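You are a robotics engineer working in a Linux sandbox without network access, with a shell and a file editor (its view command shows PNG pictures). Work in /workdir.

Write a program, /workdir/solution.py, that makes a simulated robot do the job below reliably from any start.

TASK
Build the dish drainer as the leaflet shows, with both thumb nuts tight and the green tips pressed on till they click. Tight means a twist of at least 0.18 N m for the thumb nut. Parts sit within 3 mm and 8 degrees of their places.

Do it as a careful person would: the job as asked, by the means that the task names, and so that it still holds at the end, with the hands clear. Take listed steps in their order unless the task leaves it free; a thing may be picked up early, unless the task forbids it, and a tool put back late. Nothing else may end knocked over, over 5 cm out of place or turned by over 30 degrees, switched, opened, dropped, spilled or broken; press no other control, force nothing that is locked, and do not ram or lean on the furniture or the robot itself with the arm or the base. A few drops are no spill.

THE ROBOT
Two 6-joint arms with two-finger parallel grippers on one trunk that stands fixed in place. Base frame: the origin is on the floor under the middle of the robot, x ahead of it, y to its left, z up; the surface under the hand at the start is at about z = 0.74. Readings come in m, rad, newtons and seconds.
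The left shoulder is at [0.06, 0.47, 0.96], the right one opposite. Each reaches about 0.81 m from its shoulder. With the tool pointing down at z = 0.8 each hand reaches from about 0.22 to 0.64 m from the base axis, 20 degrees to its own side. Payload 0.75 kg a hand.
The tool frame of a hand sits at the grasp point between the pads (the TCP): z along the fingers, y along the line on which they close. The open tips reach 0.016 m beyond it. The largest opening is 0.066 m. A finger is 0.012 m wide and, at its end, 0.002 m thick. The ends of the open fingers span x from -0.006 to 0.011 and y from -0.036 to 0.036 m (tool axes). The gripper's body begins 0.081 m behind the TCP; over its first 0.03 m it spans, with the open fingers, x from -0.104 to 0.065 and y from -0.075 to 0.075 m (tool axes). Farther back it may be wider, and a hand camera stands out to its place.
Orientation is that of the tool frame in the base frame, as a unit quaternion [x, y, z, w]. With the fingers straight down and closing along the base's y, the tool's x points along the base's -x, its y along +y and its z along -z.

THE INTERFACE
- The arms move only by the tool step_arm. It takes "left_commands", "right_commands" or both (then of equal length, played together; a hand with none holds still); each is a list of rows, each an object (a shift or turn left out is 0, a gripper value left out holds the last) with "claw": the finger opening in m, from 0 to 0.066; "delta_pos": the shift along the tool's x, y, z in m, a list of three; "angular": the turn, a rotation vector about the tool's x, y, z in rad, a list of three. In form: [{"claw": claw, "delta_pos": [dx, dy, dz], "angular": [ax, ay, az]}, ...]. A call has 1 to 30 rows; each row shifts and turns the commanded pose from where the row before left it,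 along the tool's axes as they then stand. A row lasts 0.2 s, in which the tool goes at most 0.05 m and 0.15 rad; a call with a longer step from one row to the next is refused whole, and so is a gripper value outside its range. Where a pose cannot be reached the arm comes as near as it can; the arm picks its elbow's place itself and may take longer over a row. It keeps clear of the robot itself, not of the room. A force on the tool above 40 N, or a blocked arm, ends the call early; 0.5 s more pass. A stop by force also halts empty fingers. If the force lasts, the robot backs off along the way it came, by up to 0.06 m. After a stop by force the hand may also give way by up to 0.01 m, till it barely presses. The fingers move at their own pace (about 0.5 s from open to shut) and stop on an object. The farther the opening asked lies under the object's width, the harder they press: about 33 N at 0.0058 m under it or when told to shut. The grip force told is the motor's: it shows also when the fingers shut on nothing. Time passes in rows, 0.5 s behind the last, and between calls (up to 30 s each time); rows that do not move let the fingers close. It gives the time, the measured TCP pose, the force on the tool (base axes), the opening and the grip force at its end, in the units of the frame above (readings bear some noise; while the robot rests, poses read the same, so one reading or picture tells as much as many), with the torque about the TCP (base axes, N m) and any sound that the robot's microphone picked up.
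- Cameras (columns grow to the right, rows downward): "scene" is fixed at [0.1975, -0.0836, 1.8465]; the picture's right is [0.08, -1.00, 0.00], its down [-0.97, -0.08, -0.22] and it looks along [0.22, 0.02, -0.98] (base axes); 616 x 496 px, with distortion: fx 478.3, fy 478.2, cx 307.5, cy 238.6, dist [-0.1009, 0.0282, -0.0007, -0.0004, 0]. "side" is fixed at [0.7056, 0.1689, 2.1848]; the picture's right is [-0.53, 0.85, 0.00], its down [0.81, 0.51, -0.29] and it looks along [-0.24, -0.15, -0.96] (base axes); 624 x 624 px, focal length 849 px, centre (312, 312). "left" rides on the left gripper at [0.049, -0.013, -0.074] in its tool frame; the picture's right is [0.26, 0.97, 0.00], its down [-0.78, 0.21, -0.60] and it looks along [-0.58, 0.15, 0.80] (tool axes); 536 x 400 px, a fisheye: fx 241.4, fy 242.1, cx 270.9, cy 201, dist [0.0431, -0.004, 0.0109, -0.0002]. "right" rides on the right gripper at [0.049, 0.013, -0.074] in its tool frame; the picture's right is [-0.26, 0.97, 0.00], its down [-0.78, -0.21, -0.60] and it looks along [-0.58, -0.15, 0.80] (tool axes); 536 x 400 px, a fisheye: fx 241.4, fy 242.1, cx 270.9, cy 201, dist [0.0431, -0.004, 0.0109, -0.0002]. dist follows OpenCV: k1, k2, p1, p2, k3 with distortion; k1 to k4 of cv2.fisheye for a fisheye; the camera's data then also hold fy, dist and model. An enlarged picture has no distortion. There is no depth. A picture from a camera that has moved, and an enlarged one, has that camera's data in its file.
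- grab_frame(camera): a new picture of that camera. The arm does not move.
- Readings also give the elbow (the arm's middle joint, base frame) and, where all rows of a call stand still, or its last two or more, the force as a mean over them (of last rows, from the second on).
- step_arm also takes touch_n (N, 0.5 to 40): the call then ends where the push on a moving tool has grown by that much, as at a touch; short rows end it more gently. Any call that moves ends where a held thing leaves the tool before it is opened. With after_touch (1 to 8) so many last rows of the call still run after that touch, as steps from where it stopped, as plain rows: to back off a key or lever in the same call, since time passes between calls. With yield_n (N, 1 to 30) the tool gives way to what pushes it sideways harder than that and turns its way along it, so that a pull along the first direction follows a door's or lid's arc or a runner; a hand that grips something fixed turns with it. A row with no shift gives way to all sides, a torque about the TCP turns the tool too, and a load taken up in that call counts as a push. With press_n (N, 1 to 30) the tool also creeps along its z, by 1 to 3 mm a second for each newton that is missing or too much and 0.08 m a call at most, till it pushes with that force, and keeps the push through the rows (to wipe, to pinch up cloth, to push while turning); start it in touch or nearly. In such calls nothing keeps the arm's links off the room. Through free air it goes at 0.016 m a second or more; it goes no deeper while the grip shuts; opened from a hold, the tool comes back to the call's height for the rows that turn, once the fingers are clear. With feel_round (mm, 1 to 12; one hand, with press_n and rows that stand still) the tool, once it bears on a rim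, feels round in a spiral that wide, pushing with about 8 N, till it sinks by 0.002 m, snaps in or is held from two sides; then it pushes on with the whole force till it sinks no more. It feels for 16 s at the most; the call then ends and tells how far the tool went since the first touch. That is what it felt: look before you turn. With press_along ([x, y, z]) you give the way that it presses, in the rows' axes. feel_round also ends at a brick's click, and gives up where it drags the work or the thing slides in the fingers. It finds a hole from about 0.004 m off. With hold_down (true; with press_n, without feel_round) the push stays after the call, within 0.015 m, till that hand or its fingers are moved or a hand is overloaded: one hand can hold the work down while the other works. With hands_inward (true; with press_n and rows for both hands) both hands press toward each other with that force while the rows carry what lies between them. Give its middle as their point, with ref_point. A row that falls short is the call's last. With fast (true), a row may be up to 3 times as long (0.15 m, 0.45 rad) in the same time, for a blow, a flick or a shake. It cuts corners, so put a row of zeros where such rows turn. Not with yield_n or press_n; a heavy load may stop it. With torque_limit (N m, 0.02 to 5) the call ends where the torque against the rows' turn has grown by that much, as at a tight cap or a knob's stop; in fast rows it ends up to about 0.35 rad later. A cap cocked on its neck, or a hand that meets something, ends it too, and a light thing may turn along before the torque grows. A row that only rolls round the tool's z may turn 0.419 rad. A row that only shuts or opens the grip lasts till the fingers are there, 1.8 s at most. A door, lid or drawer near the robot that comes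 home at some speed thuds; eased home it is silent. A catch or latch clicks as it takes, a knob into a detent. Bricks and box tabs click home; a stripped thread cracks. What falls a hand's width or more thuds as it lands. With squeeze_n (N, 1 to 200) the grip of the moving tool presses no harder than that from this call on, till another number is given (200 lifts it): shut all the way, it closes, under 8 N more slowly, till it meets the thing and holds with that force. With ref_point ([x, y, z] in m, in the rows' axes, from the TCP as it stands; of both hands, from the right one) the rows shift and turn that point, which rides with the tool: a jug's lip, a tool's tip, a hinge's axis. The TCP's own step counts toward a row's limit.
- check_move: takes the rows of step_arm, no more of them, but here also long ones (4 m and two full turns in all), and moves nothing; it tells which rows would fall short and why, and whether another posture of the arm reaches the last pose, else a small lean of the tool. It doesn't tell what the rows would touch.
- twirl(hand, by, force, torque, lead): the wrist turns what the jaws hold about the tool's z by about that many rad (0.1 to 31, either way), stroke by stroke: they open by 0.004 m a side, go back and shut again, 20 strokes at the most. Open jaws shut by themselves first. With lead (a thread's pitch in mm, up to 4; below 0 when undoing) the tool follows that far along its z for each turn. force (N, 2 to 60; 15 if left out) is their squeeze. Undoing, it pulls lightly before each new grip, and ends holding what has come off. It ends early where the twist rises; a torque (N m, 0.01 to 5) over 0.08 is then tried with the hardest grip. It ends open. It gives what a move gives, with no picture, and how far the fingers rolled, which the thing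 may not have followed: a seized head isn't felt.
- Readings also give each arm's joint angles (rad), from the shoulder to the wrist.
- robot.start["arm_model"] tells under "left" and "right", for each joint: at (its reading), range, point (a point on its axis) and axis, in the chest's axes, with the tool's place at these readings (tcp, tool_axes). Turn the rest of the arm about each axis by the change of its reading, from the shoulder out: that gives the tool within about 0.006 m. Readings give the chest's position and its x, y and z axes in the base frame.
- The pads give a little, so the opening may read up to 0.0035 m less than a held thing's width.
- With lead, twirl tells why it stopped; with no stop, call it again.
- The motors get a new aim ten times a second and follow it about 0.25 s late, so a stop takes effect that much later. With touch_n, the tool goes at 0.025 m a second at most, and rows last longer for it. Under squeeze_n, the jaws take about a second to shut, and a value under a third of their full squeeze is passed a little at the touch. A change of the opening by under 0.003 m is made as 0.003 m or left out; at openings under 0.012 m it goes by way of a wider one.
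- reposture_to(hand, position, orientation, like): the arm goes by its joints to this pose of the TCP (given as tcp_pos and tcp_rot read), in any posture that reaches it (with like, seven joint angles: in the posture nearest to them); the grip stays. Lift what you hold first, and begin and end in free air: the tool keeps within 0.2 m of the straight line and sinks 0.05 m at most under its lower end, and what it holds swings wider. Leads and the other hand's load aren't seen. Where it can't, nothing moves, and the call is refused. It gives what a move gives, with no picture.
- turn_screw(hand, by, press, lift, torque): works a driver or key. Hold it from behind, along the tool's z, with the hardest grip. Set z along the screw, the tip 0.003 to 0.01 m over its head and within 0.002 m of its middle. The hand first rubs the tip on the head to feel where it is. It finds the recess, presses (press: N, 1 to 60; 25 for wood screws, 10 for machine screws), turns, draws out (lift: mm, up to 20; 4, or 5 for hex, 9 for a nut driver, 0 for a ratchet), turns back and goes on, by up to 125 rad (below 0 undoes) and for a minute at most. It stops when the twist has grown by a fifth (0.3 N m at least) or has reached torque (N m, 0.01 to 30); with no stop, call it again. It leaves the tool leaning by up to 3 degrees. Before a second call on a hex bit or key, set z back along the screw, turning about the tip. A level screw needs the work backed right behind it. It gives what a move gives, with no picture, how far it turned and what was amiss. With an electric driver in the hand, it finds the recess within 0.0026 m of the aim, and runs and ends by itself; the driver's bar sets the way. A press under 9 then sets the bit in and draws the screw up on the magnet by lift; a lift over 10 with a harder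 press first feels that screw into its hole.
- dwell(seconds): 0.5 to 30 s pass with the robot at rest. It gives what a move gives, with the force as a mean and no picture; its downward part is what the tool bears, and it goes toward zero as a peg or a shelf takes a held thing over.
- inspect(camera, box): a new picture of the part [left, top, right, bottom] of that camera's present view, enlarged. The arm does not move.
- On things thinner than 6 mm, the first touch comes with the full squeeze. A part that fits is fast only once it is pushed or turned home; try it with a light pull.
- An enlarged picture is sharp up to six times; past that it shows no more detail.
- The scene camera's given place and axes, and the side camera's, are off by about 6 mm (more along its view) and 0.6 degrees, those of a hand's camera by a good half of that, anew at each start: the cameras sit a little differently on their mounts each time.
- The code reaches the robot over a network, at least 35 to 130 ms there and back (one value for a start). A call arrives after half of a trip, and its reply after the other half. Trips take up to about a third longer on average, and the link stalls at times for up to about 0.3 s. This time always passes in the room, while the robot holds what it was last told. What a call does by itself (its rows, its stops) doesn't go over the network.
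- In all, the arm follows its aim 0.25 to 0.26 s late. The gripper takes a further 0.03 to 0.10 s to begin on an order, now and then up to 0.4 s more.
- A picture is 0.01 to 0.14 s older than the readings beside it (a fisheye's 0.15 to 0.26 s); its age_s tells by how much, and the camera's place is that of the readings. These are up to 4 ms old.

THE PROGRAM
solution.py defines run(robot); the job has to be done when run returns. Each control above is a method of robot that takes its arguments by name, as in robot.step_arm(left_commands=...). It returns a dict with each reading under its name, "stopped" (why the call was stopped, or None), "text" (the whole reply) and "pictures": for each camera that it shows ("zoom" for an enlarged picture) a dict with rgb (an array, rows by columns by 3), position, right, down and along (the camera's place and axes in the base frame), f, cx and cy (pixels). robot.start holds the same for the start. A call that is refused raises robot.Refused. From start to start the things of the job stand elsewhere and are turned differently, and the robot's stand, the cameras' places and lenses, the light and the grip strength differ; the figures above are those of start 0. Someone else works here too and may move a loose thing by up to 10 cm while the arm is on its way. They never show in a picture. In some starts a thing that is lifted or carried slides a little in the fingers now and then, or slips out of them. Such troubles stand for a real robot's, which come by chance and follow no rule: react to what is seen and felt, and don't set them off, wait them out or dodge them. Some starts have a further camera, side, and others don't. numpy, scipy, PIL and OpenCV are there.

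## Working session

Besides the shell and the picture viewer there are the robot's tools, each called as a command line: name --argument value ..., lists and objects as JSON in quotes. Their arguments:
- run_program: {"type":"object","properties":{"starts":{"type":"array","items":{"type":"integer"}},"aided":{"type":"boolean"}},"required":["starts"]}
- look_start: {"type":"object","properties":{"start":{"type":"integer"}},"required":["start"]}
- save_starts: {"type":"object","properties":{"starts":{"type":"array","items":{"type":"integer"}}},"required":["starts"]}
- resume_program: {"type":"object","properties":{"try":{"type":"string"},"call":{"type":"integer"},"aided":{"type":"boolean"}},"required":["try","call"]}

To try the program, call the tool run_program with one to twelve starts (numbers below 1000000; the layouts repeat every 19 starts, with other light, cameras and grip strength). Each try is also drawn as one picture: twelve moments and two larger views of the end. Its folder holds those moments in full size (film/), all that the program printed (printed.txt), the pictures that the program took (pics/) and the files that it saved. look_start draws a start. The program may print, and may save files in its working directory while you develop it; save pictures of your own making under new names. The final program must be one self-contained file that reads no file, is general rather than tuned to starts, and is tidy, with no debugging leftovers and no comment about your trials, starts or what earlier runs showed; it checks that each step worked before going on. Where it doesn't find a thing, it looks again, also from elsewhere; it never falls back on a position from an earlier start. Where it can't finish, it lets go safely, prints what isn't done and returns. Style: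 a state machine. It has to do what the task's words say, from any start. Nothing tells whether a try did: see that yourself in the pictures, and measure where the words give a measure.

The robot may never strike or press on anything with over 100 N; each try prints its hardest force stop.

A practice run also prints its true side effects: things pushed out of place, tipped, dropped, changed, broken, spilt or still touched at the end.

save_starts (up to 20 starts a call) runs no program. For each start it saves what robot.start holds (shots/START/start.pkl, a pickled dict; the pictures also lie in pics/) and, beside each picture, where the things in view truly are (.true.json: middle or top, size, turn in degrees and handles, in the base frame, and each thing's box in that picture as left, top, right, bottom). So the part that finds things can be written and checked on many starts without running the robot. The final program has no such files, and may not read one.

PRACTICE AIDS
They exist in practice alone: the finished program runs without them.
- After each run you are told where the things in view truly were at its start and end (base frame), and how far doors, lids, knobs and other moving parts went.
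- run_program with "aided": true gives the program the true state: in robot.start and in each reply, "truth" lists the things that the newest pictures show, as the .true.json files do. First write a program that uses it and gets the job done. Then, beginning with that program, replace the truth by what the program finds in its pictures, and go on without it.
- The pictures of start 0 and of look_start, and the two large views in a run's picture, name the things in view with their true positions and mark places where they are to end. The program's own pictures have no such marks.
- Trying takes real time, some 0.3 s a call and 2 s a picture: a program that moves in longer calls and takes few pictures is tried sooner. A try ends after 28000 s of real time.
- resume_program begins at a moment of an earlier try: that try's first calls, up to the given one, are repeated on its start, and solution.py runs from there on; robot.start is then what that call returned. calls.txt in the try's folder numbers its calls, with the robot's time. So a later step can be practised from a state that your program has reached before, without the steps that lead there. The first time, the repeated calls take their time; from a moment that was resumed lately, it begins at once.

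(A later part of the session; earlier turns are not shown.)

```bash
cd /workdir; cat -n src/h_job.py
```

```text
     1	# ---------------------------------------------------------------- the job
     2	
     3	TABLE = .74
     4	STROKE = 2.6        # half of the wrist's turn in one stroke on a nut
     5	THREAD = 6.5 * MM   # how far a nut runs down its stud
     6	PITCH = 1 * MM
     7	SEARCHED = .14      # how far from its centre one search looks
     8	PATIENCE = 7        # setbacks that one part may cause
     9	
    10	
    11	class Job:
    12	    """The state machine. Each state is a method that returns the next one."""
    13	
    14	    def __init__(self, robot):
    15	        self.robot, self.world = robot, World()
    16	        self.arms = {side: Arm(robot, self.world, side) for side in ('left', 'right')}
    17	        self.world.arms = list(self.arms.values())
    18	        self.overview = robot.start['pictures']['scene']
    19	        self.scene = self.world.add(Body('scene', None, None, camera_pose(self.overview)), spreads((6, 6, 9), .6))
    20	        self.table, self.base, left, right = (
    21	            self.world.add(Body(name, shape, None, mm(z=TABLE / MM)), np.zeros(6)) for name, shape in
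    22	            (('table', box((150, 900), (-800, 800), (-40, 0))), ('base', BASE), ('tray', TRAY), ('tray', TRAY)))
    23	        self.trays = {'left': left, 'right': right}
    24	        self.parts = [self.world.add(part, spreads((1.5, 1.5, .2), (1, 1, 2)))
    25	                      for part in make_parts(self.base, left, right)]
    26	        self.part = self.home = self.work = self.relay = None
    27	        self.setbacks = self.shifts = self.strokes = 0
    28	
    29	    def step(self, state):
    30	        try:
    31	            return state()
    32	        except (Setback, self.robot.Refused, np.linalg.LinAlgError) as trouble:
    33	            print(f'Setback in {state.__name__}: {trouble}')
    34	            note('SETBACK', state.__name__, trouble)
    35	            self.setbacks += 1
    36	            if state in (self.give_up, self.finish):
    37	                return self.finish if state == self.give_up else None
    38	            return self.recover if self.setbacks <= PATIENCE else self.give_up
    39	
    40	    # ---- seeing
    41	
    42	    def see(self, arm, body, slacks=((),), need=.5, view=None, margin=.07):
    43	        """Looks for a body in an enlarged picture of a hand's camera."""
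    44	        view = view or arm.look(at(body.pose(), body.shape.edges[:, :3]))
    45	        return self.world.observe(view, body, slacks, need, margin)
    46	
    47	    def see_board(self, arm, board, view=None):
    48	        slacks = [()] + [(planar(*s),) for s in ((3, 1), (12, 4), (50, 12))]
    49	        return self.world.observe(view or arm.look(), board, slacks, riders=self.world.children(board))
    50	
    51	    def see_base(self, arm, view=None):
    52	        if not self.see_board(arm, self.base, view):
    53	            raise Setback('the base is not to be seen')
    54	
    55	    def see_resting(self, arm, part):
    56	        return self.see(arm, part, [(), (planar(4, 4), pose(part.middle()))], .45)
    57	
    58	    def see_held(self, arm, part, view=None, carried=False):
    59	        """Finds how a part lies between the fingers. A touch swings it; on the way it may slide, mostly down."""
    60	        grip = arm.pose() @ pose(PAD)
    61	        slacks = [(spreads((s, .1, s), (.3, 1.5 * s * part.kind.swing, .3)), grip) for s in (.6, 3, 8)]
    62	        if carried:
    63	            self.world.loosen(part, spreads((0, 0, 2), 0), pose(grip[:3, 3]))
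    64	        return self.see(arm, part, slacks if carried else slacks[:1], .42, view, margin=.2)
    65	
    66	    def see_holder(self, arm, part):
    67	        """Finds how the part on which another one goes leans in its own seat."""
    68	        holder = part.holder
    69	        slacks = [(spreads(.2, (lean, lean, .5)), holder.pose() @ mm(z=9)) for lean in (.7, 3)]
    70	        if holder is not self.base and not self.see(arm, holder, slacks, .42):
    71	            raise Setback(f'the {holder.name} is not to be seen')
    72	
    73	    def free_spots(self, part, centre, step):
    74	        """The points near a centre on which a part might have come to rest, and what bears it there."""
    75	        ticks = np.arange(-SEARCHED, SEARCHED, step)
    76	        spots = np.stack(np.meshgrid(centre[0] + ticks, centre[1] + ticks, [TABLE]), -1).reshape(-1, 3)
    77	        supports = np.full(len(spots), self.table)
    78	        for board in (self.base, *self.trays.values()):
    79	            over = board.shape.distance(at(inv(board.pose()), spots + 10 * MM * UP)) < 0
    80	            spots[over, 2], supports[over] = board.pose()[2, 3], board
    81	        free = np.all([other.shape.distance(at(inv(other.pose()), spots + 10 * MM * UP)) > 4 * MM
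    82	                       for other in self.parts if other is not part], 0)
    83	        return spots[free], supports[free]
    84	
    85	    def try_sighting(self, view, part, T):
    86	        """Fits a part near T. Returns the share of its whole outline that is seen, and the pose found."""
    87	        camera, hulls = inv(view.camera.pose()), self.world.hiding([part], view.camera)
    88	        root = np.kron(np.eye(2), camera[:3, :3]) * spreads((2, 2, 1), (1, 1, 4))
    89	        about = at(camera @ T, part.shape.middle())
    90	        twist, _, share = fit_shape(view, part.shape, camera @ T, hulls, about, root @ root.T, self.world.rng)
    91	        if share < .4:
    92	            return 0, T
    93	        T = twisted(camera @ T, twist, about)
    94	        seen, whole = (Outline(view, part.shape, T, hiding).weight.sum() for hiding in (hulls, []))
    95	        T = inv(camera) @ T
    96	        filled = part.shape + Shape(skin=part.shape.middle()[None])
    97	        room = self.world.clearance([(filled, T)], [part, self.table, self.base, *self.trays.values()])
    98	        return share * seen / whole * (room > -3 * MM), T
    99	
   100	    def sightings(self, view, part, centre, step=4 * MM):
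   101	        """Where a part may lie near a centre, judged by this view: supports and poses, the likeliest first."""
   102	        spots, supports = self.free_spots(part, centre, step)
   103	        camera, found = inv(view.camera.pose()), []
   104	        twists = np.pad((spots - centre) @ camera[:3, :3].T, ((0, 0), (0, 3)))
   105	        for poses in part.kind.resting_poses(step):
   106	            scores = np.array([Outline(view, part.shape, camera @ pose(centre) @ T, []).rate(
   107	                twists, np.zeros(3), view.focal[0] / 200, clear=.08) for T in poses])
   108	            for _ in range(30):
   109	                way, k = np.unravel_index(scores.argmax(), scores.shape)
   110	                scores[:, norm(spots - spots[k]) < 9 * MM] = 0
   111	                found.append((*self.try_sighting(view, part, pose(spots[k]) @ poses[way]), supports[k]))
   112	        while found:
   113	            share, T, support = max(found, key=lambda sighting: sighting[0])
   114	            if share < .45:
   115	                return
   116	            note('sighting', share, (T[:3, 3] / MM).round(), T[:3, 2])
   117	            yield support, T
   118	            found = [other for other in found if norm(at(other[1] - T, part.shape.middle())) > 8 * MM]
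   119	
   120	    # ---- moving
   121	
   122	    def park(self, arm):
   123	        arm.travel(pose((.31, .45 * arm.sign, 1.03), DOWN))
   124	
   125	    def hand(self, side):
   126	        """This arm, with the other one out of its way."""
   127	        for arm in self.arms.values():
   128	            if arm.side != side and arm.pose()[1, 3] * arm.sign < .3:
   129	                self.park(arm)
   130	        return self.arms[side]
   131	
   132	    def pick(self, arm, part, grasp):
   133	        """Takes a part up from where it rests, or from the other hand."""
   134	        note('grasp', arm.side, grasp.tool[:3, 3] / MM, np.arccos(-grasp.tool[2, 2]) / DEG, grasp.width / MM)
   135	        arm.claw = min(grasp.width + 14 * MM, .066)
   136	        top = at(part.pose(), part.shape.skin)[:, 2].max() - (part.pose() @ grasp.tool)[2, 3]
   137	        arm.travel(above(part.pose() @ grasp.tool, top + .03))
   138	        if not self.see_resting(arm, part):
   139	            raise Setback(f'the {part.name} is not where it was')
   140	        T, giver = part.pose() @ grasp.tool, part.parent
   141	        arm.slide(above(T, top + .021), .005)
   142	        arm.slide(T, .006)
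   143	        note('at', twist_between(T, arm.pose(), arm.pose()[:3, 3]) * [1e3, 1e3, 1e3, 57, 57, 57])
   144	        if arm.pose()[2, 3] > T[2, 3] + 5 * MM:
   145	            raise Setback(f'the fingers did not get round the {part.name}')
   146	        if giver not in self.world.arms:
   147	            part.origin = giver, part.T
   148	        self.grip(arm, part, grasp.width)
   149	        if giver in self.world.arms:
   150	            giver.set_claw(.026)
   151	            giver.slide(pose(unit(giver.pose()[:3, 2] * [-1, -1, 0]) * .07) @ giver.pose(), .01)
   152	            self.park(giver)
   153	        else:
   154	            arm.lift(.035)
   155	        swing = part.kind.swing
   156	        self.world.loosen(part, spreads((.7, 1.5, .7), (swing, swing, 2)), arm.pose() @ pose(PAD))
   157	        if not self.see_held(arm, part, carried=True):
   158	            raise Setback(f'the {part.name} is not between the fingers')
   159	        note('held', twist_between(inv(grasp.tool), part.T, PAD) * [1e3, 1e3, 1e3, 57, 57, 57], arm.width / MM, arm.grip)
   160	
   161	    def pick_to_fit(self):
   162	        """Takes the part with the hand that fits it, if a grasp serves for that."""
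   163	        part, self.relay = self.part, None
   164	        plan = plan_grasp(self.arms[part.side], part, part.goal(), part.kind.fitting)
   165	        if plan:
   166	            part.seat = inv(part.holder.pose()) @ plan[1]
   167	            self.pick(self.arms[part.side] if part.parent in self.world.arms else self.hand(part.side), part, plan[0])
   168	        return plan is not None
   169	
   170	    def grip(self, arm, part, width):
   171	        arm.set_claw(0)
   172	        if abs(arm.width - width + 1.5 * MM) > 2.5 * MM:
   173	            note('width', arm.width / MM)
   174	            raise Setback(f'the fingers missed the {part.name}')
   175	        self.world.attach(part, arm)
   176	        arm.heard = ''
   177	
   178	    def release(self, arm, part, parent, T, spread):
   179	        """Lets a part go, which then lies at T on a parent, and lifts the hand clear of it."""
   180	        arm.relax()
   181	        self.world.put(part, parent, T, spread)
   182	        arm.set_claw(min(arm.width + 17 * MM, .066))
   183	        arm.lift(at(part.pose(), part.shape.skin)[:, 2].max() + .03 - arm.pose()[2, 3])
   184	
   185	    def sight(self, mouth, aside):
   186	        """Measures where the foot of a held part is and, in the same picture if it is held aside, its seat."""
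   187	        arm, part = mouth.arm, mouth.part
   188	        foot = part.shape.skin[part.shape.skin[:, 2] < 25 * MM]
   189	        view = arm.look(np.vstack([at(mouth.entry(), foot), at(part.pose(), foot)]))
   190	        if aside:
   191	            self.see(arm, self.base, [(planar(.5, .1),)], .7, view)
   192	        self.see_held(arm, part, view, carried=aside)
   193	
   194	    def work_pose(self):
   195	        """The pose of the base, clear of the trays, at which both nuts lie within an upright hand's reach."""
   196	        start = self.base.pose()
   197	        border = BASE.edges[norm(BASE.edges[:, :2] / [.17, .11]) > .99, :3]
   198	        border = border[np.abs(border[:, :2] / [.17, .11]).max(1) > .95]
   199	
   200	        def room(T):
   201	            return min((np.abs(at(inv(tray.pose()) @ T, border)[:, :2]) - [.115, .135]).max(1).min()
   202	                       for tray in self.trays.values())
   203	
   204	        def beyond(T, side, place, reach):
   205	            return max(norm((at(T, np.r_[place, 0] * MM) - self.arms[side].shoulder)[:2]) - reach, 0)
   206	
   207	        def cost(T):
   208	            shift = twist_between(start, T, start[:3, 3])
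   209	            return (10 * sum(beyond(T, side, hole, .558) for side, hole in POST_HOLES.items())
   210	                    + 2 * beyond(T, 'left', HOOP_PLACES[0], .56) + np.abs(shift) @ [1, .3, 0, 0, 0, .05])
   211	
   212	        poses = [pose((x, start[1, 3] + y, start[2, 3]), Rz(yaw * DEG)) for x in np.arange(.35, .46, .01)
   213	                 for y in np.arange(-.05, .051, .005) for yaw in range(-104, -80, 2)]
   214	        now = room(start) - 2 * MM
   215	        return next((T for T in sorted(poses, key=cost)
   216	                     if all(room(blend(start, T, s)) > min(now + .01 * s, .015) for s in (1, .75, .5, .25))), start)
   217	
   218	    def base_goal(self):
   219	        """The base is drawn near for the work, and goes back before the pegs fill the holes it is held by."""
   220	        return self.home if self.part.kind is PEGS else self.work
   221	
   222	    # ---- states: getting ready
   223	
   224	    def survey(self):
   225	        """Finds the base and the trays from above, then lets each hand's camera learn its arm's errors."""
   226	        view, anywhere = View(self.overview, self.scene), spreads((60, 60, .3), (.02, .02, 7))
   227	        self.world.put(self.base, None, mm(450, 0, 765, Rz(-np.pi / 2)), anywhere)
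   228	        for side, tray in self.trays.items():
   229	            self.world.put(tray, None, mm(450, 320 * self.arms[side].sign, 760, Rz(-np.pi / 2)), anywhere)
   230	        self.world.observe(view, self.base, need=.3)
   231	        for tray in self.trays.values():
   232	            tray.T[1, 3] += self.base.T[1, 3]
   233	            self.world.observe(view, tray, need=.3, riders=self.world.children(tray))
   234	        self.world.loosen(self.base, planar(4, .5))
   235	        for arm in self.arms.values():
   236	            arm.sync()
   237	        for side, tray in self.trays.items():
   238	            arm, seen = self.hand(side), 0
   239	            for x, y, distance, tilt, yaw in ((20, 60, 200, 25, -30), (0, 100, 170, 0, 50),
   240	                                              (0, 80, 170, 15, -80), (0, 30, 150, 35, -45)):
   241	                R = facing(tilt, yaw * arm.sign)
   242	                T = pose(self.base.T[:3, 3] + np.array([x, y * arm.sign, 0]) * MM - R[:, 2] * distance * MM, R)
   243	                arm.travel(arm.raised(T, 0))
   244	                seen += self.see_board(arm, self.base)
   245	            arm.travel(arm.raised(arm.viewpoint(tray.T[:3, 3], .32, facing(-5, 0)), 0))
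   246	            if seen < 3 or not self.see_board(arm, tray):
   247	                raise Setback(f'the {side} hand does not find the base and its tray')
< truncated lines 248-347 >
...rt that cannot stand, and takes it with the hand that fits it."""
   348	        part, giver, relay = self.part, self.part.parent, self.relay
   349	        giver.travel(self.scene.pose() @ relay[1] @ inv(part.T))
   350	        self.see_held(giver, part, carried=True)
   351	        if not self.pick_to_fit():
   352	            raise Setback(f'the {part.side} hand has no way to take the {part.name}')
   353	        return self.carry
   354	
   355	    # ---- states: fitting a part
   356	
   357	    def lean_in(self):
   358	        """Leans a part, dips its low edge into the hole, draws it to the wall and sets it upright."""
   359	        arm, part, lean = self.part.parent, self.part, self.part.kind.lean
   360	        mouth = Mouth.roomiest(arm, part, (0, 5, 0, *lean), (-4, 14, 18))
   361	        arm.travel(mouth.tool(-4, 14, 18))
   362	        self.see_base(arm)
   363	        for attempt in range(6):
   364	            self.sight(mouth, aside=True)
   365	            x = self.world.rng.normal(-.6, .15 * min(attempt + 2 * self.setbacks, 4))
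   366	            short, wall = (x - .12 * lean[0], -2), (x + .4, .3, -2.2, *lean)
   367	            arm.slide(mouth.tool(*short, 7, *lean), .005)
   368	            self.sight(mouth, aside=False)
   369	            note('hover', mouth.offset())
   370	            mouth.push((*short, 7, *lean), (4, (*short, -1.2, *lean), (0, 0, 0)),
   371	                       (2, (*short, -1.4, *lean), (0, 0, -1.5)))
   372	            note('down', mouth.offset())
   373	            mouth.push((*short, -1.4, *lean), (5, wall, (0, 2.5, -1.5)), (1, wall, (0, 2.5, -1.5)))
   374	            note('drag', mouth.offset())
   375	            mouth.push(wall, (14, (0, 0, -3.5, 0, 0), (0, 1, -3)), (4, (0, 0, -7, 0, 0), (0, 0, -3)))
   376	            self.sight(mouth, aside=False)
   377	            note('right', mouth.offset(), attempt)
   378	            if mouth.offset()[2] < -4:
   379	                return self.push_home
   380	            arm.relax()
   381	            arm.slide(above(arm.pose(), .012), .004)
   382	            arm.slide(mouth.tool(-4, 14, 18), .007)
   383	        raise Setback(f'the {part.name} did not find its hole')
   384	
   385	    def approach(self):
   386	        """Brings the held part beside its seat, and measures both."""
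   387	        arm, part = self.part.parent, self.part
   388	        mouth = Mouth.roomiest(arm, part, (0, 23, 17))
   389	        arm.travel(mouth.tool(0, 23, 17))
   390	        self.see_base(arm)
   391	        self.see_holder(arm, part)
   392	        self.see_held(arm, part, carried=True)
   393	        return arm, part, mouth
   394	
   395	    def lower_in(self):
   396	        """Lowers a part into its seat, until all of its foot has passed the mouth."""
   397	        arm, part, mouth = self.approach()
   398	        hover, *stages = CORNER_FIRST if part.kind is DIVIDERS else STRAIGHT
   399	        for attempt in range(4):
   400	            mouth.scatter[:2] = self.world.rng.normal(size=2) * .2 * min(attempt + 2 * self.setbacks, 5)
   401	            arm.slide(mouth.tool(*hover), .005)
   402	            self.see_held(arm, part)
   403	            note('hover', mouth.offset(), twist_between(mouth.entry(), part.pose(), UP)[3:] / DEG)
   404	            mouth.push(hover, *stages)
   405	            seen = self.see_held(arm, part, carried=True)
   406	            note('down', mouth.offset(), twist_between(mouth.entry(), part.pose(), UP)[3:] / DEG, attempt)
   407	            if seen and mouth.sunk() > 2 and part.misfit()[1] < 7 * DEG:
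   408	                return self.push_home
   409	            arm.slide(above(arm.pose(), .012), .004)
   410	        raise Setback(f'the {part.name} did not find its seat')
   411	
   412	    def push_home(self):
   413	        """Pushes a part down in short steps, harder where it sticks, until it sits or, if a tip, clicks."""
   414	        arm, part = self.part.parent, self.part
   415	        mouth, force, depth, held = Mouth(arm, part), 3, part.kind.depth, part.T
   416	        while force < (32 if part.kind is TIPS else 16) and mouth.offset()[2] > -depth - 4:
   417	            before = mouth.offset()[2]
   418	            step = max(9, before + depth - 12)
   419	            mouth.push((0, 0, before, 0, 0), (int(step / 2.2), (0, 0, max(before - step, -depth), 0, 0), (0, 0, -force)))
   420	            part.snapped = 'snap' in arm.heard
   421	            self.see_held(arm, part)
   422	            note('home', force, mouth.offset(), arm.force)
   423	            stuck, left = mouth.offset()[2] > before - 1, depth - mouth.sunk()
   424	            if part.snapped if part.kind is TIPS else left < (min(1 + .4 * force, 4) if stuck else 1):
   425	                return self.let_go
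   426	            if mouth.sunk() < 1 or norm(twist_between(held, part.T, PAD)[3:]) * part.kind.swing > 13 * DEG:
   427	                break
   428	            force += 4 * stuck
   429	        raise Setback(f'the {part.name} does not go home')
   430	
   431	    def start_nut(self):
   432	        """Sets a nut on its stud, with the wrist wound back for the first stroke."""
   433	        arm, nut, mouth = self.approach()
   434	        arm.slide(mouth.tool(0, 0, 12))
   435	        nut.seat = nut.seat @ pose(R=Rz(arm.q[5] + STROKE))
   436	        arm.roll(-STROKE, .4)
   437	        for attempt in range(4):
   438	            x, y = self.world.rng.normal(size=2) * .5 * attempt
   439	            arm.slide(mouth.tool(x, y, 6), .005)
   440	            self.see_held(arm, nut)
   441	            mouth.push((x, y, 6, 0, 0), (8, (x, y, -5, 0, 0), (0, 0, -1)))
   442	            note('on', mouth.offset(), attempt)
   443	            if mouth.offset()[2] < -1.2:
   444	                self.strokes = 0
   445	                return self.turn_nut
   446	        raise Setback('the thumb nut did not find its stud')
   447	
   448	    def turn_nut(self):
   449	        """One stroke on a nut. Where the twist rises, it is tightened slowly."""
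   450	        arm, nut = self.part.parent, self.part
   451	        stopped = arm.roll(STROKE, .3 if self.thread_left() > 2.5 * MM else .12, torque_limit=.14)
   452	        self.strokes += 1
   453	        note('stroke', self.thread_left() / MM, (nut.pose() - nut.goal())[:3, 3] / MM, arm.q[5], arm.width / MM, bool(stopped))
   454	        if stopped and arm.roll(min(arm.q[5] + 1, 2.95), .035, torque_limit=.28):
   455	            note('tight', (nut.pose() - nut.goal())[:3, 3] / MM, arm.q[5], arm.width / MM)
   456	            arm.slide(above(arm.pose(), -(3 + min(3 * self.setbacks, 9)) * MM), .002)
   457	            note('pressed', (nut.pose() - nut.goal())[:3, 3] / MM, arm.force)
   458	            return self.let_go
   459	        arm.relax()
   460	        self.leave_on_stud(nut)
   461	        if self.strokes > 14:
   462	            raise Setback('the thumb nut does not get tight')
   463	        return self.regrip_nut
   464	
   465	    def thread_left(self):
   466	        return max(THREAD - self.strokes * PITCH * STROKE / np.pi, 0)
   467	
   468	    def leave_on_stud(self, nut):
   469	        self.world.put(nut, nut.holder, above(nut.seat, self.thread_left()), spreads((2, 2, 1), 1))
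   470	
   471	    def regrip_nut(self):
   472	        """Winds the open hand back, and takes the nut anew."""
   473	        arm, nut = self.arms[self.part.side], self.part
   474	
   475	        def grasp():
   476	            T = pose(nut.pose()[:3, 3] + 11 * MM * UP, Rz(yaw_of(arm.pose())) @ Rx(np.pi))
   477	            return T @ pose(-PAD * [.6, 1, 1])
   478	
   479	        arm.set_claw(.046)
   480	        if not arm.synced or norm((grasp() - arm.pose())[:3, 3]) > 15 * MM:
   481	            arm.travel(above(grasp(), .035))
   482	        arm.roll(-STROKE, .4)
   483	        if not self.see(arm, nut, [(), (spreads(3, 1),)], .45):
   484	            raise Setback('the thumb nut is not to be seen on its stud')
   485	        note('regrip', nut.T[:3, 3] / MM, twist_between(grasp(), arm.pose(), grasp()[:3, 3])[:3] / MM)
   486	        arm.slide(grasp(), .003)
   487	        self.grip(arm, nut, NUTS)
   488	        arm.relax(press=3)
   489	        return self.turn_nut
   490	
   491	    def let_go(self):
   492	        part = self.part
   493	        self.release(part.parent, part, part.holder, part.seat, spreads((.6, .6, 2), 1))
   494	        return self.check
   495	
   496	    def check(self):
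   497	        """Sees that the part sits in its place."""
   498	        arm, part = self.arms[self.part.side], self.part
   499	        self.see_base(arm)
   500	        if not self.see(arm, part, [(), (spreads((1, 1, 4), (5, 5, 2)),)], .45, margin=.12):
   501	            raise Setback(f'the {part.name} is not to be seen in its place')
   502	        note('seated', twist_between(part.seat, part.T, part.seat[:3, 3]) * [1e3, 1e3, 1e3, 57, 57, 57])
   503	        shift, lean = part.misfit()
   504	        if not part.snapped and (shift > (4.5 if part.kind is NUTS else 2.8) * MM or lean > 6 * DEG):
   505	            raise Setback(f'the {part.name} is {shift / MM:.1f} mm and {lean / DEG:.0f} degrees off its place')
   506	        part.fitted = True
   507	        return self.choose
   508	
   509	    # ---- states: after a setback
   510	
   511	    def recover(self):
   512	        """Backs both hands off, and goes on from where the part is now."""
   513	        part = self.part
   514	        if part and part.parent in self.world.arms:
   515	            arm = part.parent
   516	            if part.kind is NUTS and part.misfit()[0] < 9 * MM:
   517	                self.leave_on_stud(part)
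   518	            elif arm.width < 1.2 * MM:
   519	                self.world.attach(part, self.table)
   520	        for arm in self.arms.values():
   521	            arm.relax()
   522	            if arm.claw == 0 and not self.world.children(arm):
   523	                arm.set_claw(min(max(arm.width + 14 * MM, .03), .066))
   524	            if arm.pose()[2, 3] < .96:
   525	                arm.lift(.04)
   526	        if part is None:
   527	            for arm in self.arms.values():
   528	                self.park(arm)
   529	            self.overview = self.robot.grab_frame(camera='scene')['pictures']['scene']
   530	            return self.survey
   531	        if part.parent not in self.world.arms:
   532	            return self.search
   533	        self.world.loosen(part, spreads((2, 0, 2), (0, 6 * part.kind.swing, 0)), part.parent.pose() @ pose(PAD))
   534	        if not self.see_held(part.parent, part, carried=True):
   535	            raise Setback(f'the {part.name} is not to be seen between the fingers')
   536	        return self.carry
   537	
   538	    def search(self):
   539	        """Looks for the part where it was last and where it came from, then over the whole table."""
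   540	        part, last = self.part, self.part.middle()
   541	        for parent, T in (part.parent, part.T), part.origin:
   542	            self.world.put(part, parent, T, spreads(1.5, 1.5))
   543	            if self.see(self.view_from_above(part.middle(), 0), part, [(), (spreads(3, 4),)], .55):
   544	                if parent is part.holder and (part.snapped or part.kind is NUTS):
   545	                    return self.check if part.snapped else self.regrip_nut
   546	                return self.choose
   547	        places = [np.array([x, y, .76]) for x in (.33, .55) for y in np.linspace(-.5, .5, 5)]
   548	        places.sort(key=lambda place: norm(place - last))
   549	        for place, yaw in [(last, 0), (last, 45)] + [(place, 0) for place in places]:
   550	            if self.spot(self.view_from_above(place, yaw), np.r_[place[:2], .76]):
   551	                return self.choose
   552	        self.setbacks = PATIENCE
   553	        raise Setback(f'the {part.name} is nowhere to be seen')
   554	
   555	    def view_from_above(self, place, yaw):
   556	        """Brings the nearer hand's camera over a place, and measures the boards about it."""
   557	        side = self.part.side if abs(place[1]) < .1 else 'left' if place[1] > 0 else 'right'
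   558	        arm, centre = self.hand(side), np.r_[place[:2], .76]
   559	        arm.travel(arm.raised(arm.viewpoint(centre, .3, facing(-5, -yaw * arm.sign)), 0))
   560	        view = arm.look()
   561	        for board in (self.base, *self.trays.values()):
   562	            if norm(board.middle() - centre) < .25:
   563	                self.see_board(arm, board, view)
   564	        return arm
   565	
   566	    def spot(self, arm, centre):
   567	        """Takes a close look at the likeliest sightings of the part. Tells whether one was right."""
   568	        part = self.part
   569	        parent, before = part.parent, part.T
   570	        view = arm.look(centre + disc(SEARCHED, 0), margin=1.1)
   571	        for support, T in itertools.islice(self.sightings(view, part, centre), 3):
   572	            self.world.put(part, support, inv(support.pose()) @ T, spreads((3, 3, 1.5), (1, 1, 5)),
   573	                           pose(at(T, part.shape.middle())))
   574	            if self.see(arm, part, need=.62):
   575	                return True
   576	        self.world.put(part, parent, before, spreads(2, 2))
   577	        return False
   578	
   579	    # ---- states: the end
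   580	
   581	    def give_up(self):
   582	        """Sets down what a hand still holds, on the freest spot nearby."""
   583	        for arm in self.arms.values():
   584	            for part in self.world.children(arm):
   585	                T = pose(UP * (TABLE + .03 - at(part.pose(), part.shape.skin)[:, 2].min())) @ arm.pose()
   586	                spots = [pose((x, y, 0)) @ T for x in np.arange(-.16, .05, .02) for y in np.arange(-.2, .21, .02)]
   587	                spots = [P for P in spots if P[0, 3] > .27 and strain(arm, P) < np.inf]
   588	                arm.travel(max(spots, default=T, key=lambda P: self.world.clearance(
   589	                    [(part.shape, above(P, .015) @ part.T), (arm.shape, above(P, .015))], [arm, part])))
   590	                arm.slide(above(arm.pose(), -.032), .004)
   591	                self.release(arm, part, self.table, inv(self.table.T) @ part.pose(), spreads(5, 5))
   592	        return self.finish
   593	
   594	    def finish(self):
   595	        """Takes the hands clear."""
   596	        for arm in self.arms.values():
   597	            if arm.claw == 0:
   598	                arm.set_claw(.066)
   599	            self.park(arm)
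   600	
   601	
   602	def run(robot):
   603	    job = Job(robot)
   604	    state = job.survey
   605	    while state:
   606	        state = job.step(state)
   607	    missing = [part.name for part in job.parts if not part.fitted]
   608	    print('Not fitted: ' + ', '.join(missing) if missing else 'The dish drainer is built.')
   609	
   610	
   611	def note(*words):
   612	    pass
```

```bash
cd /workdir; cat -n src/g_kinds.py
```

```text
     1	# ---------------------------------------------------------------- how each kind of part is handled
     2	
     3	def above(T, height):
     4	    return pose(UP * height) @ T
     5	
     6	
     7	def facing(tilt, yaw):
     8	    """The tool pointing down, leant forward by the tilt and then turned by the yaw (degrees)."""
     9	    return Rz(yaw * DEG) @ Ry(-tilt * DEG) @ DOWN
    10	
    11	
    12	ROUND, SQUARE, ALONG, ACROSS = range(0, 360, 15), (0, 90, 180, 270), (0, 180), (90, 270)
    13	UPRIGHT, ON_SIDE, ON_FACE, UPSIDE_DOWN = np.eye(3), Ry(np.pi / 2), Rz(np.pi / 2) @ Rx(np.pi / 2), Rx(np.pi)
    14	FINGERTIP = np.array([2.5, 0, 14.5]) * MM
    15	
    16	Grasp = collections.namedtuple('Grasp', 'cost tool width')
    17	
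    18	
    19	def grasps(width, grips, yaws, tilts, pad=PAD):
    20	    """Ways to hold a part (mm, degrees), each with the tool's pose in the part's frame."""
    21	    return [Grasp(tilt / 20 + k / 4, mm(*grip, facing(tilt, yaw)) @ pose(-pad), width * MM)
    22	            for k, grip in enumerate(grips) for yaw in yaws for tilt in tilts]
    23	
    24	
    25	class Kind:
    26	    """A kind of part: the turns that leave it the same, how it can rest, how it is held and how it goes in."""
    27	
    28	    def __init__(self, name, shape, yaws, rests, fitting, moving, depth, lean=(0, 0)):
    29	        self.name, self.shape, self.rests, self.depth, self.lean = name, shape, rests, depth, lean
    30	        self.fitting, self.moving = fitting, fitting + moving
    31	        self.swing = np.ptp(shape.skin, axis=0).max() / (80 * MM)
    32	        self.turns = [pose(R=Rz(yaw * DEG)) for yaw in yaws]
    33	
    34	    def resting(self, R):
    35	        """The pose in which a part that is turned by R rests on the origin."""
    36	        shape = self.shape.moved(pose(R=R))
    37	        return pose(-np.r_[shape.middle()[:2], shape.skin[:, 2].min()], R)
    38	
    39	    def resting_poses(self, step):
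    40	        """For each way in which a part can rest, its poses on the origin, turned by about a step each."""
    41	        for R in self.rests:
    42	            T = self.resting(R)
    43	            period = 2 * np.pi / (len(self.turns) if abs(R[2, 2]) > .9 else 1)
    44	            yaws = np.arange(0, period, 2.5 * step / np.ptp(at(T, self.shape.skin)[:, :2], axis=0).max())
    45	            yield [pose(R=Rz(yaw)) @ T for yaw in yaws]
    46	
    47	
    48	MILD, STEEP = range(0, 41, 5), (45, 55, 65, 75, 90, 120, 135, 150)
    49	POSTS = Kind('post', POST, SQUARE, [UPRIGHT, ON_SIDE],
    50	             grasps(14, [(0, 0, z) for z in (70, 85, 100, 115)], SQUARE, MILD),
    51	             grasps(14, [(0, 0, z) for z in (100, 85, 115, 70)], SQUARE, STEEP, FINGERTIP), 18, (5, 10))
    52	RAILS = Kind('rail', RAIL, ALONG, [UPRIGHT], grasps(24, [(x, 0, 6) for x in (30, -30, 45, -45)], ALONG, MILD), [], 21)
    53	NUTS = Kind('thumb nut', NUT, ROUND, [UPRIGHT, ON_SIDE, UPSIDE_DOWN],
    54	            grasps(28, [(0, 0, 11)], ROUND, [0], PAD * [.4, 1, 1]), grasps(28, [(0, 0, 9)], ROUND, STEEP), 9)
    55	CUPS = Kind('cup', CUP, ALONG, [UPRIGHT, ON_SIDE, ON_FACE], grasps(55.8, [(0, 0, 68)], ALONG, MILD),
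    56	            grasps(55.8, [(0, 0, 68)], ALONG, STEEP) + grasps(3, [(36.5, 0, 72)], ACROSS, [45]), 18, (2, 4))
    57	DIVIDERS = Kind('divider', DIVIDER, ALONG, [Ry(87.3 * DEG)],
    58	                grasps(12, [(0, 0, 93)], ACROSS, [30]) + grasps(36, [(0, 0, 92)], ALONG, (45, 55), FINGERTIP),
    59	                grasps(36, [(0, 0, 92)], ALONG, (75, 90), FINGERTIP), 74)
    60	HOOPS = Kind('hoop', HOOP, ALONG, [Ry(88.6 * DEG)],
    61	             grasps(12, [(0, 0, 88)], ACROSS, MILD) + grasps(8, [(0, 45, 60), (0, -45, 60)], ALONG, (45, 55), FINGERTIP),
    62	             grasps(8, [(0, 45, 60), (0, -45, 60)], ALONG, (75, 90), FINGERTIP), 18, (0, 10))
    63	PEGS = Kind('peg', PEG, ROUND, [UPRIGHT, ON_SIDE], grasps(14, [(0, 0, z) for z in (55, 70, 85)], ROUND, MILD[::2]),
    64	            grasps(14, [(0, 0, z) for z in (80, 65)], ROUND, STEEP, FINGERTIP), 18, (0, 11))
    65	TIPS = Kind('tip', TIP, ROUND, [UPRIGHT, ON_SIDE], grasps(21, [(0, 0, 8)], ROUND, MILD, PAD * [.6, 1, 1]),
    66	            grasps(21, [(0, 0, 9)], ROUND, STEEP), 12)
    67	BY_THE_PLATE = grasps(4, [(0, 0, 52)], ACROSS, [62])
    68	
    69	
    70	class Part(Body):
    71	    """A part with its seat in the frame of what holds it there, and the hand that puts it in."""
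    72	
    73	    def __init__(self, kind, parent, T, holder, seat, side):
    74	        super().__init__(kind.name, kind.shape, parent, T)
    75	        self.kind, self.holder, self.seat, self.side, self.fitted = kind, holder, seat, side, False
    76	        self.origin, self.snapped = (parent, T), False
    77	
    78	    def outline(self):
    79	        """What lies deep between the fingers is in their shadow, and does not count."""
    80	        if isinstance(self.parent, Arm):
    81	            x, _, z = at(self.T, self.shape.edges[:, :3]).T
    82	            return self.shape.showing((z > -5 * MM) | (x > 25 * MM))
    83	        return self.shape
    84	
    85	    def goal(self):
    86	        return self.holder.pose() @ self.seat
    87	
    88	    def misfit(self):
    89	        """How far the part's middle is from its place, and by what angle its axis is off."""
    90	        error = inv(self.goal()) @ self.pose()
    91	        return norm(at(error, self.shape.middle()) - self.shape.middle()), np.arccos(min(error[2, 2], 1))
    92	
    93	
    94	def make_parts(base, left, right):
    95	    """All parts in the leaflet's order, each at its usual place on its tray."""
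    96	    turned, middle = Rz(np.pi / 2), np.mean(list(POST_HOLES.values()), 0)
    97	    posts = [Part(POSTS, right, mm(29.6, y, -15), base, mm(*hole, -18), side)
    98	             for y, (side, hole) in zip((40, 100), POST_HOLES.items())]
    99	    rail = Part(RAILS, right, mm(89.5, 0, 8, turned), base, mm(*middle, 107), 'right')
   100	    nuts = [Part(NUTS, right, mm(31, y), post, mm(z=137), side) for y, post, side in zip((-100, -35), posts, POST_HOLES)]
   101	    cup = Part(CUPS, left, mm(-55, 80), base, mm(*POCKET, -18), 'right')
   102	    divider = Part(DIVIDERS, left, mm(59.5, 79.5, -15, turned), cup, mm(z=6), 'right')
   103	    hoops = [Part(HOOPS, left, mm(86 - 44 * k, -60, -15), base, mm(*place, -18), 'left')
   104	             for k, place in enumerate(HOOP_PLACES)]
   105	    pegs = [Part(PEGS, right, mm(-85.4, 91 - 62 * k, -15), base, mm(*hole, -18), 'right')
   106	            for k, hole in enumerate(PEG_HOLES)]
   107	    tips = [Part(TIPS, right, mm(-28.5, 69 - 58 * k), peg, mm(z=100), 'right') for k, peg in enumerate(pegs)]
   108	    return [*posts, rail, *nuts, cup, divider, *hoops, *pegs, *tips]
   109	
   110	
   111	def strain(arm, T):
   112	    """How awkward a tool pose is for an arm: infinite where it cannot work."""
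   113	    q = arm.reading_for(T, np.array([0, 0, 1.5, 0, 1.2, 0]))
   114	    stretch = norm(T[:3, 3] + .015 * UP - T[:3, 2] * HAND - arm.shoulder)
   115	    if q is None or stretch > .596:
   116	        return np.inf
   117	    return (max(stretch - .56, 0) / .022) ** 2 + .25 * q[5] ** 2 + .1 * q[3] ** 2 + 3 * max(.5 - q[4], 0)
   118	
   119	
   120	def plan_grasp(arm, part, goal, choices):
   121	    """The best of these grasps to take a part from where it is to a goal, with its pose there. None if none does."""
   122	    hands = {width: make_hand(min(width + 10 * MM, .066)) for width in {grasp.width for grasp in choices}}
   123	
   124	    def effort(grasp, T):
   125	        floor = at(T, part.shape.skin)[:, 2].min() - MM
   126	        return strain(arm, T @ grasp.tool) if at(T @ grasp.tool, hands[grasp.width].skin)[:, 2].min() > floor else np.inf
   127	
   128	    start, options, best = part.pose(), [], (np.inf, None)
   129	    for grasp in choices:
   130	        cost = grasp.cost + effort(grasp, start)
   131	        if cost < np.inf:
   132	            options += [(cost + effort(grasp, goal @ turn), grasp, goal @ turn) for turn in part.kind.turns]
   133	    for cost, grasp, end in sorted(options, key=lambda option: option[0])[:150]:
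   134	        if cost >= best[0]:
   135	            break
   136	        skip = [*arm.world.arms, part, part.parent, part.holder]
   137	        room = min(arm.world.clearance([(hands[grasp.width], T @ grasp.tool)], skip) for T in (start, end))
   138	        cost += max(8 - room / MM, 0) / 2
   139	        if room > 0 and cost < best[0]:
   140	            best = cost, (grasp, end)
   141	    return best[1]
   142	
   143	
   144	# Ways into a seat: the step to hover at, then the stages of Mouth.push.
   145	STRAIGHT = (0, 0, 7, 0, 0), (9, (0, 0, -6, 0, 0), (0, 0, 0))
   146	CORNER_FIRST = ((3, 0, 13, -11, 0), (6, (3, 0, .5, -11, 0), (0, 0, 0)), (5, (-2.5, 0, .5, -11, 0), (0, 0, 0)),
   147	                (12, (-2, 0, -4, 0, 0), (0, 0, 0)), (4, (-1.5, 0, -12, 0, 0), (0, 0, 0)))
   148	
   149	
   150	class Mouth:
   151	    """Moves a held part about the place where it enters its seat.
   152	
   153	    Steps are (x, y, z) in mm and leans toward x and y in degrees. x points away from the
   154	    shoulder, y to one side along the line on which the fingers usually close, z up.
   155	    """
   156	
   157	    def __init__(self, arm, part, side=1):
   158	        self.arm, self.part, self.side, self.scatter = arm, part, side, np.zeros(3)
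   159	
   160	    @classmethod
   161	    def roomiest(cls, arm, part, *steps):
   162	        """The side from which these steps keep the widest gap."""
   163	        return max((cls(arm, part, side) for side in (1, -1)),
   164	                   key=lambda mouth: min(.012, *(mouth.room(*step) for step in steps)))
   165	
   166	    def entry(self):
   167	        return above(self.part.goal(), self.part.kind.depth * MM)
   168	
   169	    def axes(self):
   170	        entry, kind = self.entry(), self.part.kind
   171	        tool = kind.fitting[0].tool if len(kind.turns) == 2 else inv(self.part.T)
   172	        y = unit((entry @ tool)[:3, 1] * [1, 1, 0])
   173	        x = np.cross(y, UP)
   174	        return np.array([x * np.sign(x @ (entry[:3, 3] - self.arm.shoulder)), y * self.side, UP])
   175	
   176	    def tool(self, x=0, y=0, z=0, lean_x=0, lean_y=0):
   177	        axes, entry = self.axes(), self.entry()
   178	        twist = np.r_[(self.scatter + [x, y, z]) @ axes * MM, np.cross(UP, [lean_x, lean_y, 0] @ axes) * DEG]
   179	        return twisted(entry, twist, entry[:3, 3]) @ inv(self.part.T)
   180	
   181	    def offset(self):
   182	        return self.axes() @ (self.part.pose() - self.entry())[:3, 3] / MM
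   183	
   184	    def sunk(self):
   185	        """How far the highest point of the part's foot lies below the mouth."""
   186	        foot = self.part.shape.skin[self.part.shape.skin[:, 2] < .1 * MM]
   187	        return -at(inv(self.entry()) @ self.part.pose(), foot)[:, 2].max() / MM
   188	
   189	    def room(self, *step):
   190	        """The gap that hand and part keep at a step; none if the hand cannot get there."""
   191	        T = self.tool(*step)
   192	        if self.arm.reading_for(T) is None:
   193	            return -1
   194	        movers = [(self.arm.shape, T), (self.part.shape, T @ self.part.T)]
   195	        return self.arm.world.clearance(movers, [self.arm, self.part, self.part.holder])
   196	
   197	    def push(self, start, *stages):
   198	        """Goes from a step through stages, each a count of rows, a step and the force to bear with by then."""
   199	        here, steps = np.r_[start, 0, 0, 0], []
   200	        for count, step, force in stages:
   201	            steps += list(np.linspace(here, np.r_[step, force], count + 1)[1:])
   202	            here = steps[-1]
   203	        path, self.arm.target = self.arm.path([self.tool(*step[:5]) for step in steps]), self.arm.q
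   204	        if path is None:
   205	            raise Setback(f'the seat of the {self.part.name} lies beyond the hand')
   206	        return self.arm.follow(path, [(step[5:] @ self.axes(), self.entry()[:3, 3]) for step in steps])
   207	
   208	
```

```bash
cd /workdir; sed -n 245,356p src/h_job.py | cat -n | sed 's/^ *\([0-9]*\)/\1/' 
```

```text
1	            arm.travel(arm.raised(arm.viewpoint(tray.T[:3, 3], .32, facing(-5, 0)), 0))
2	            if seen < 3 or not self.see_board(arm, tray):
3	                raise Setback(f'the {side} hand does not find the base and its tray')
4	        self.home, self.work = self.base.pose(), self.work_pose()
5	        return self.choose
6	
7	    def choose(self):
8	        """Takes the next step of the leaflet."""
9	        part = next((part for part in self.parts if not part.fitted), None)
10	        if part is not self.part:
11	            self.part, self.setbacks, self.shifts, self.strokes = part, 0, 0, 0
12	        if part is None:
13	            return self.finish
14	        off = twist_between(self.base.pose(), self.base_goal(), self.base.T[:3, 3]) * [1, 1, 0, 0, 0, .15]
15	        holes_free = not any(other.fitted and other.kind is PEGS for other in self.parts)
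16	        return self.shift_base if holes_free and self.shifts < 3 and norm(off) > 14 * MM else self.fetch
17	
18	    def shift_base(self):
19	        """Takes the base by two of its peg holes and slides it over the table."""
20	        arm, self.shifts = self.hand('right'), self.shifts + 1
21	        grasp = mm(*np.mean(PEG_HOLES[::2], 0), -5, facing(0, 180)) @ mm(-2.5, 0, -16.3)
22	        arm.claw = .0635
23	        for attempt in range(5):
24	            arm.travel(above(self.base.pose() @ grasp, .04), margin=6 * MM if attempt else 12 * MM)
25	            self.see_base(arm)
26	            T = self.base.pose() @ grasp
27	            if norm((T - arm.pose())[:2, 3]) > 12 * MM:
28	                continue
29	            arm.slide(above(T, .009), .008)
30	            arm.settle(above(T, .009), at(T, PAD), 1.2 * MM, 3)
31	            arm.slide(above(T, -.002), .003)
32	            note('pins', twist_between(T, arm.pose(), T[:3, 3])[:3] / MM, arm.force)
33	            if arm.pose()[2, 3] < T[2, 3] + 2 * MM:
34	                return self.drag_base
35	            arm.lift(.03)
36	        raise Setback('the fingers did not get into the holes of the base')
37	
38	    def drag_base(self):
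39	        arm, goal = self.arms['right'], self.base_goal()
40	        arm.set_claw(0, squeeze_n=20)
41	        start, end = arm.pose(), goal @ inv(self.base.pose()) @ arm.pose()
42	        self.world.attach(self.base, arm)
43	        try:
44	            end[2, 3], scale = start[2, 3], np.array([1, 1, 0, 0, 0, .15])
45	            way = twist_between(start, end, start[:3, 3]) * scale
46	            for _ in range(30):
47	                left = twist_between(arm.pose(), end, start[:3, 3]) * scale @ unit(way)
48	                path = arm.path([blend(start, end, np.clip(1 - (left - .015) / norm(way), 0, 1))])
49	                note('left', left / MM, arm.force, arm.width, (arm.aim - arm.q) * 1e3)
50	                if left < 5 * MM or path is None:
51	                    break
52	                aim = arm.q + np.clip(arm.aim + .8 * (path[0] - arm.q) - arm.q, -.12, .12)
53	                arm.send([(arm.aim + aim) / 2, aim])
54	            arm.relax()
55	        finally:
56	            T = self.base.pose()
57	            self.world.put(self.base, None, pose((*T[:2, 3], goal[2, 3]), Rz(yaw_of(T))),
58	                           spreads((4, 4, .3), (.02, .02, 2)))
59	            arm.set_claw(.0635, squeeze_n=200)
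60	        arm.lift(.04)
61	        self.see_base(arm)
62	        note('base', twist_between(goal, self.base.pose(), goal[:3, 3]) * [1e3, 1e3, 1e3, 57, 57, 57])
63	        return self.choose
64	
65	    # ---- states: bringing a part
66	
67	    def fetch(self):
68	        """Takes the part to fit it or, if that cannot be done from where it is, to bring it to where it can."""
69	        part = self.part
70	        if self.pick_to_fit():
71	            return self.carry
72	        self.detours += 1
73	        for support, goal, choices in self.relays() if self.detours < 9 else ():
74	            for side in sorted(self.arms, key=lambda side: side == part.side):
75	                plan = plan_grasp(self.arms[side], part, goal, choices)
76	                if plan:
77	                    self.relay = support, inv(support.pose()) @ plan[1]
78	                    note('relay', side, support.name, plan[1][:3, 3] / MM, plan[1][:3, 2])
79	                    self.pick(self.hand(side), part, plan[0])
80	                    return self.carry
81	        raise Setback(f'no hand has a way to hold the {part.name}')
82	
83	    def carry(self):
84	        part = self.part
85	        if self.relay:
86	            return self.hand_over if self.relay[0] is self.scene else self.set_down
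87	        return self.start_nut if part.kind is NUTS else self.lean_in if any(part.kind.lean) else self.lower_in
88	
89	    def set_down(self):
90	        """Sets a part down, to be taken anew."""
91	        part, arm, (support, spot) = self.part, self.part.parent, self.relay
92	        arm.travel(above(support.pose() @ spot, .02) @ inv(part.T))
93	        view = arm.look()
94	        if support is not self.table:
95	            self.see_board(arm, support, view)
96	        self.see_held(arm, part, view, carried=True)
97	        arm.slide(above(support.pose() @ spot, -.002) @ inv(part.T), .003)
98	        note('set', twist_between(spot, inv(support.pose()) @ part.pose(), spot[:3, 3]) * [1e3, 1e3, 1e3, 57, 57, 57])
99	        self.release(arm, part, support, spot, spreads((2, 2, .2), (.2, .2, 3)))
100	        return self.fetch
101	
102	    def hand_over(self):
103	        """Holds out a part that cannot stand, and takes it with the hand that fits it."""
104	        part, giver, relay = self.part, self.part.parent, self.relay
105	        giver.travel(self.scene.pose() @ relay[1] @ inv(part.T))
106	        self.see_held(giver, part, carried=True)
107	        if not self.pick_to_fit():
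108	            raise Setback(f'the {part.side} hand has no way to take the {part.name}')
109	        return self.carry
110	
111	    # ---- states: fitting a part
112	
```

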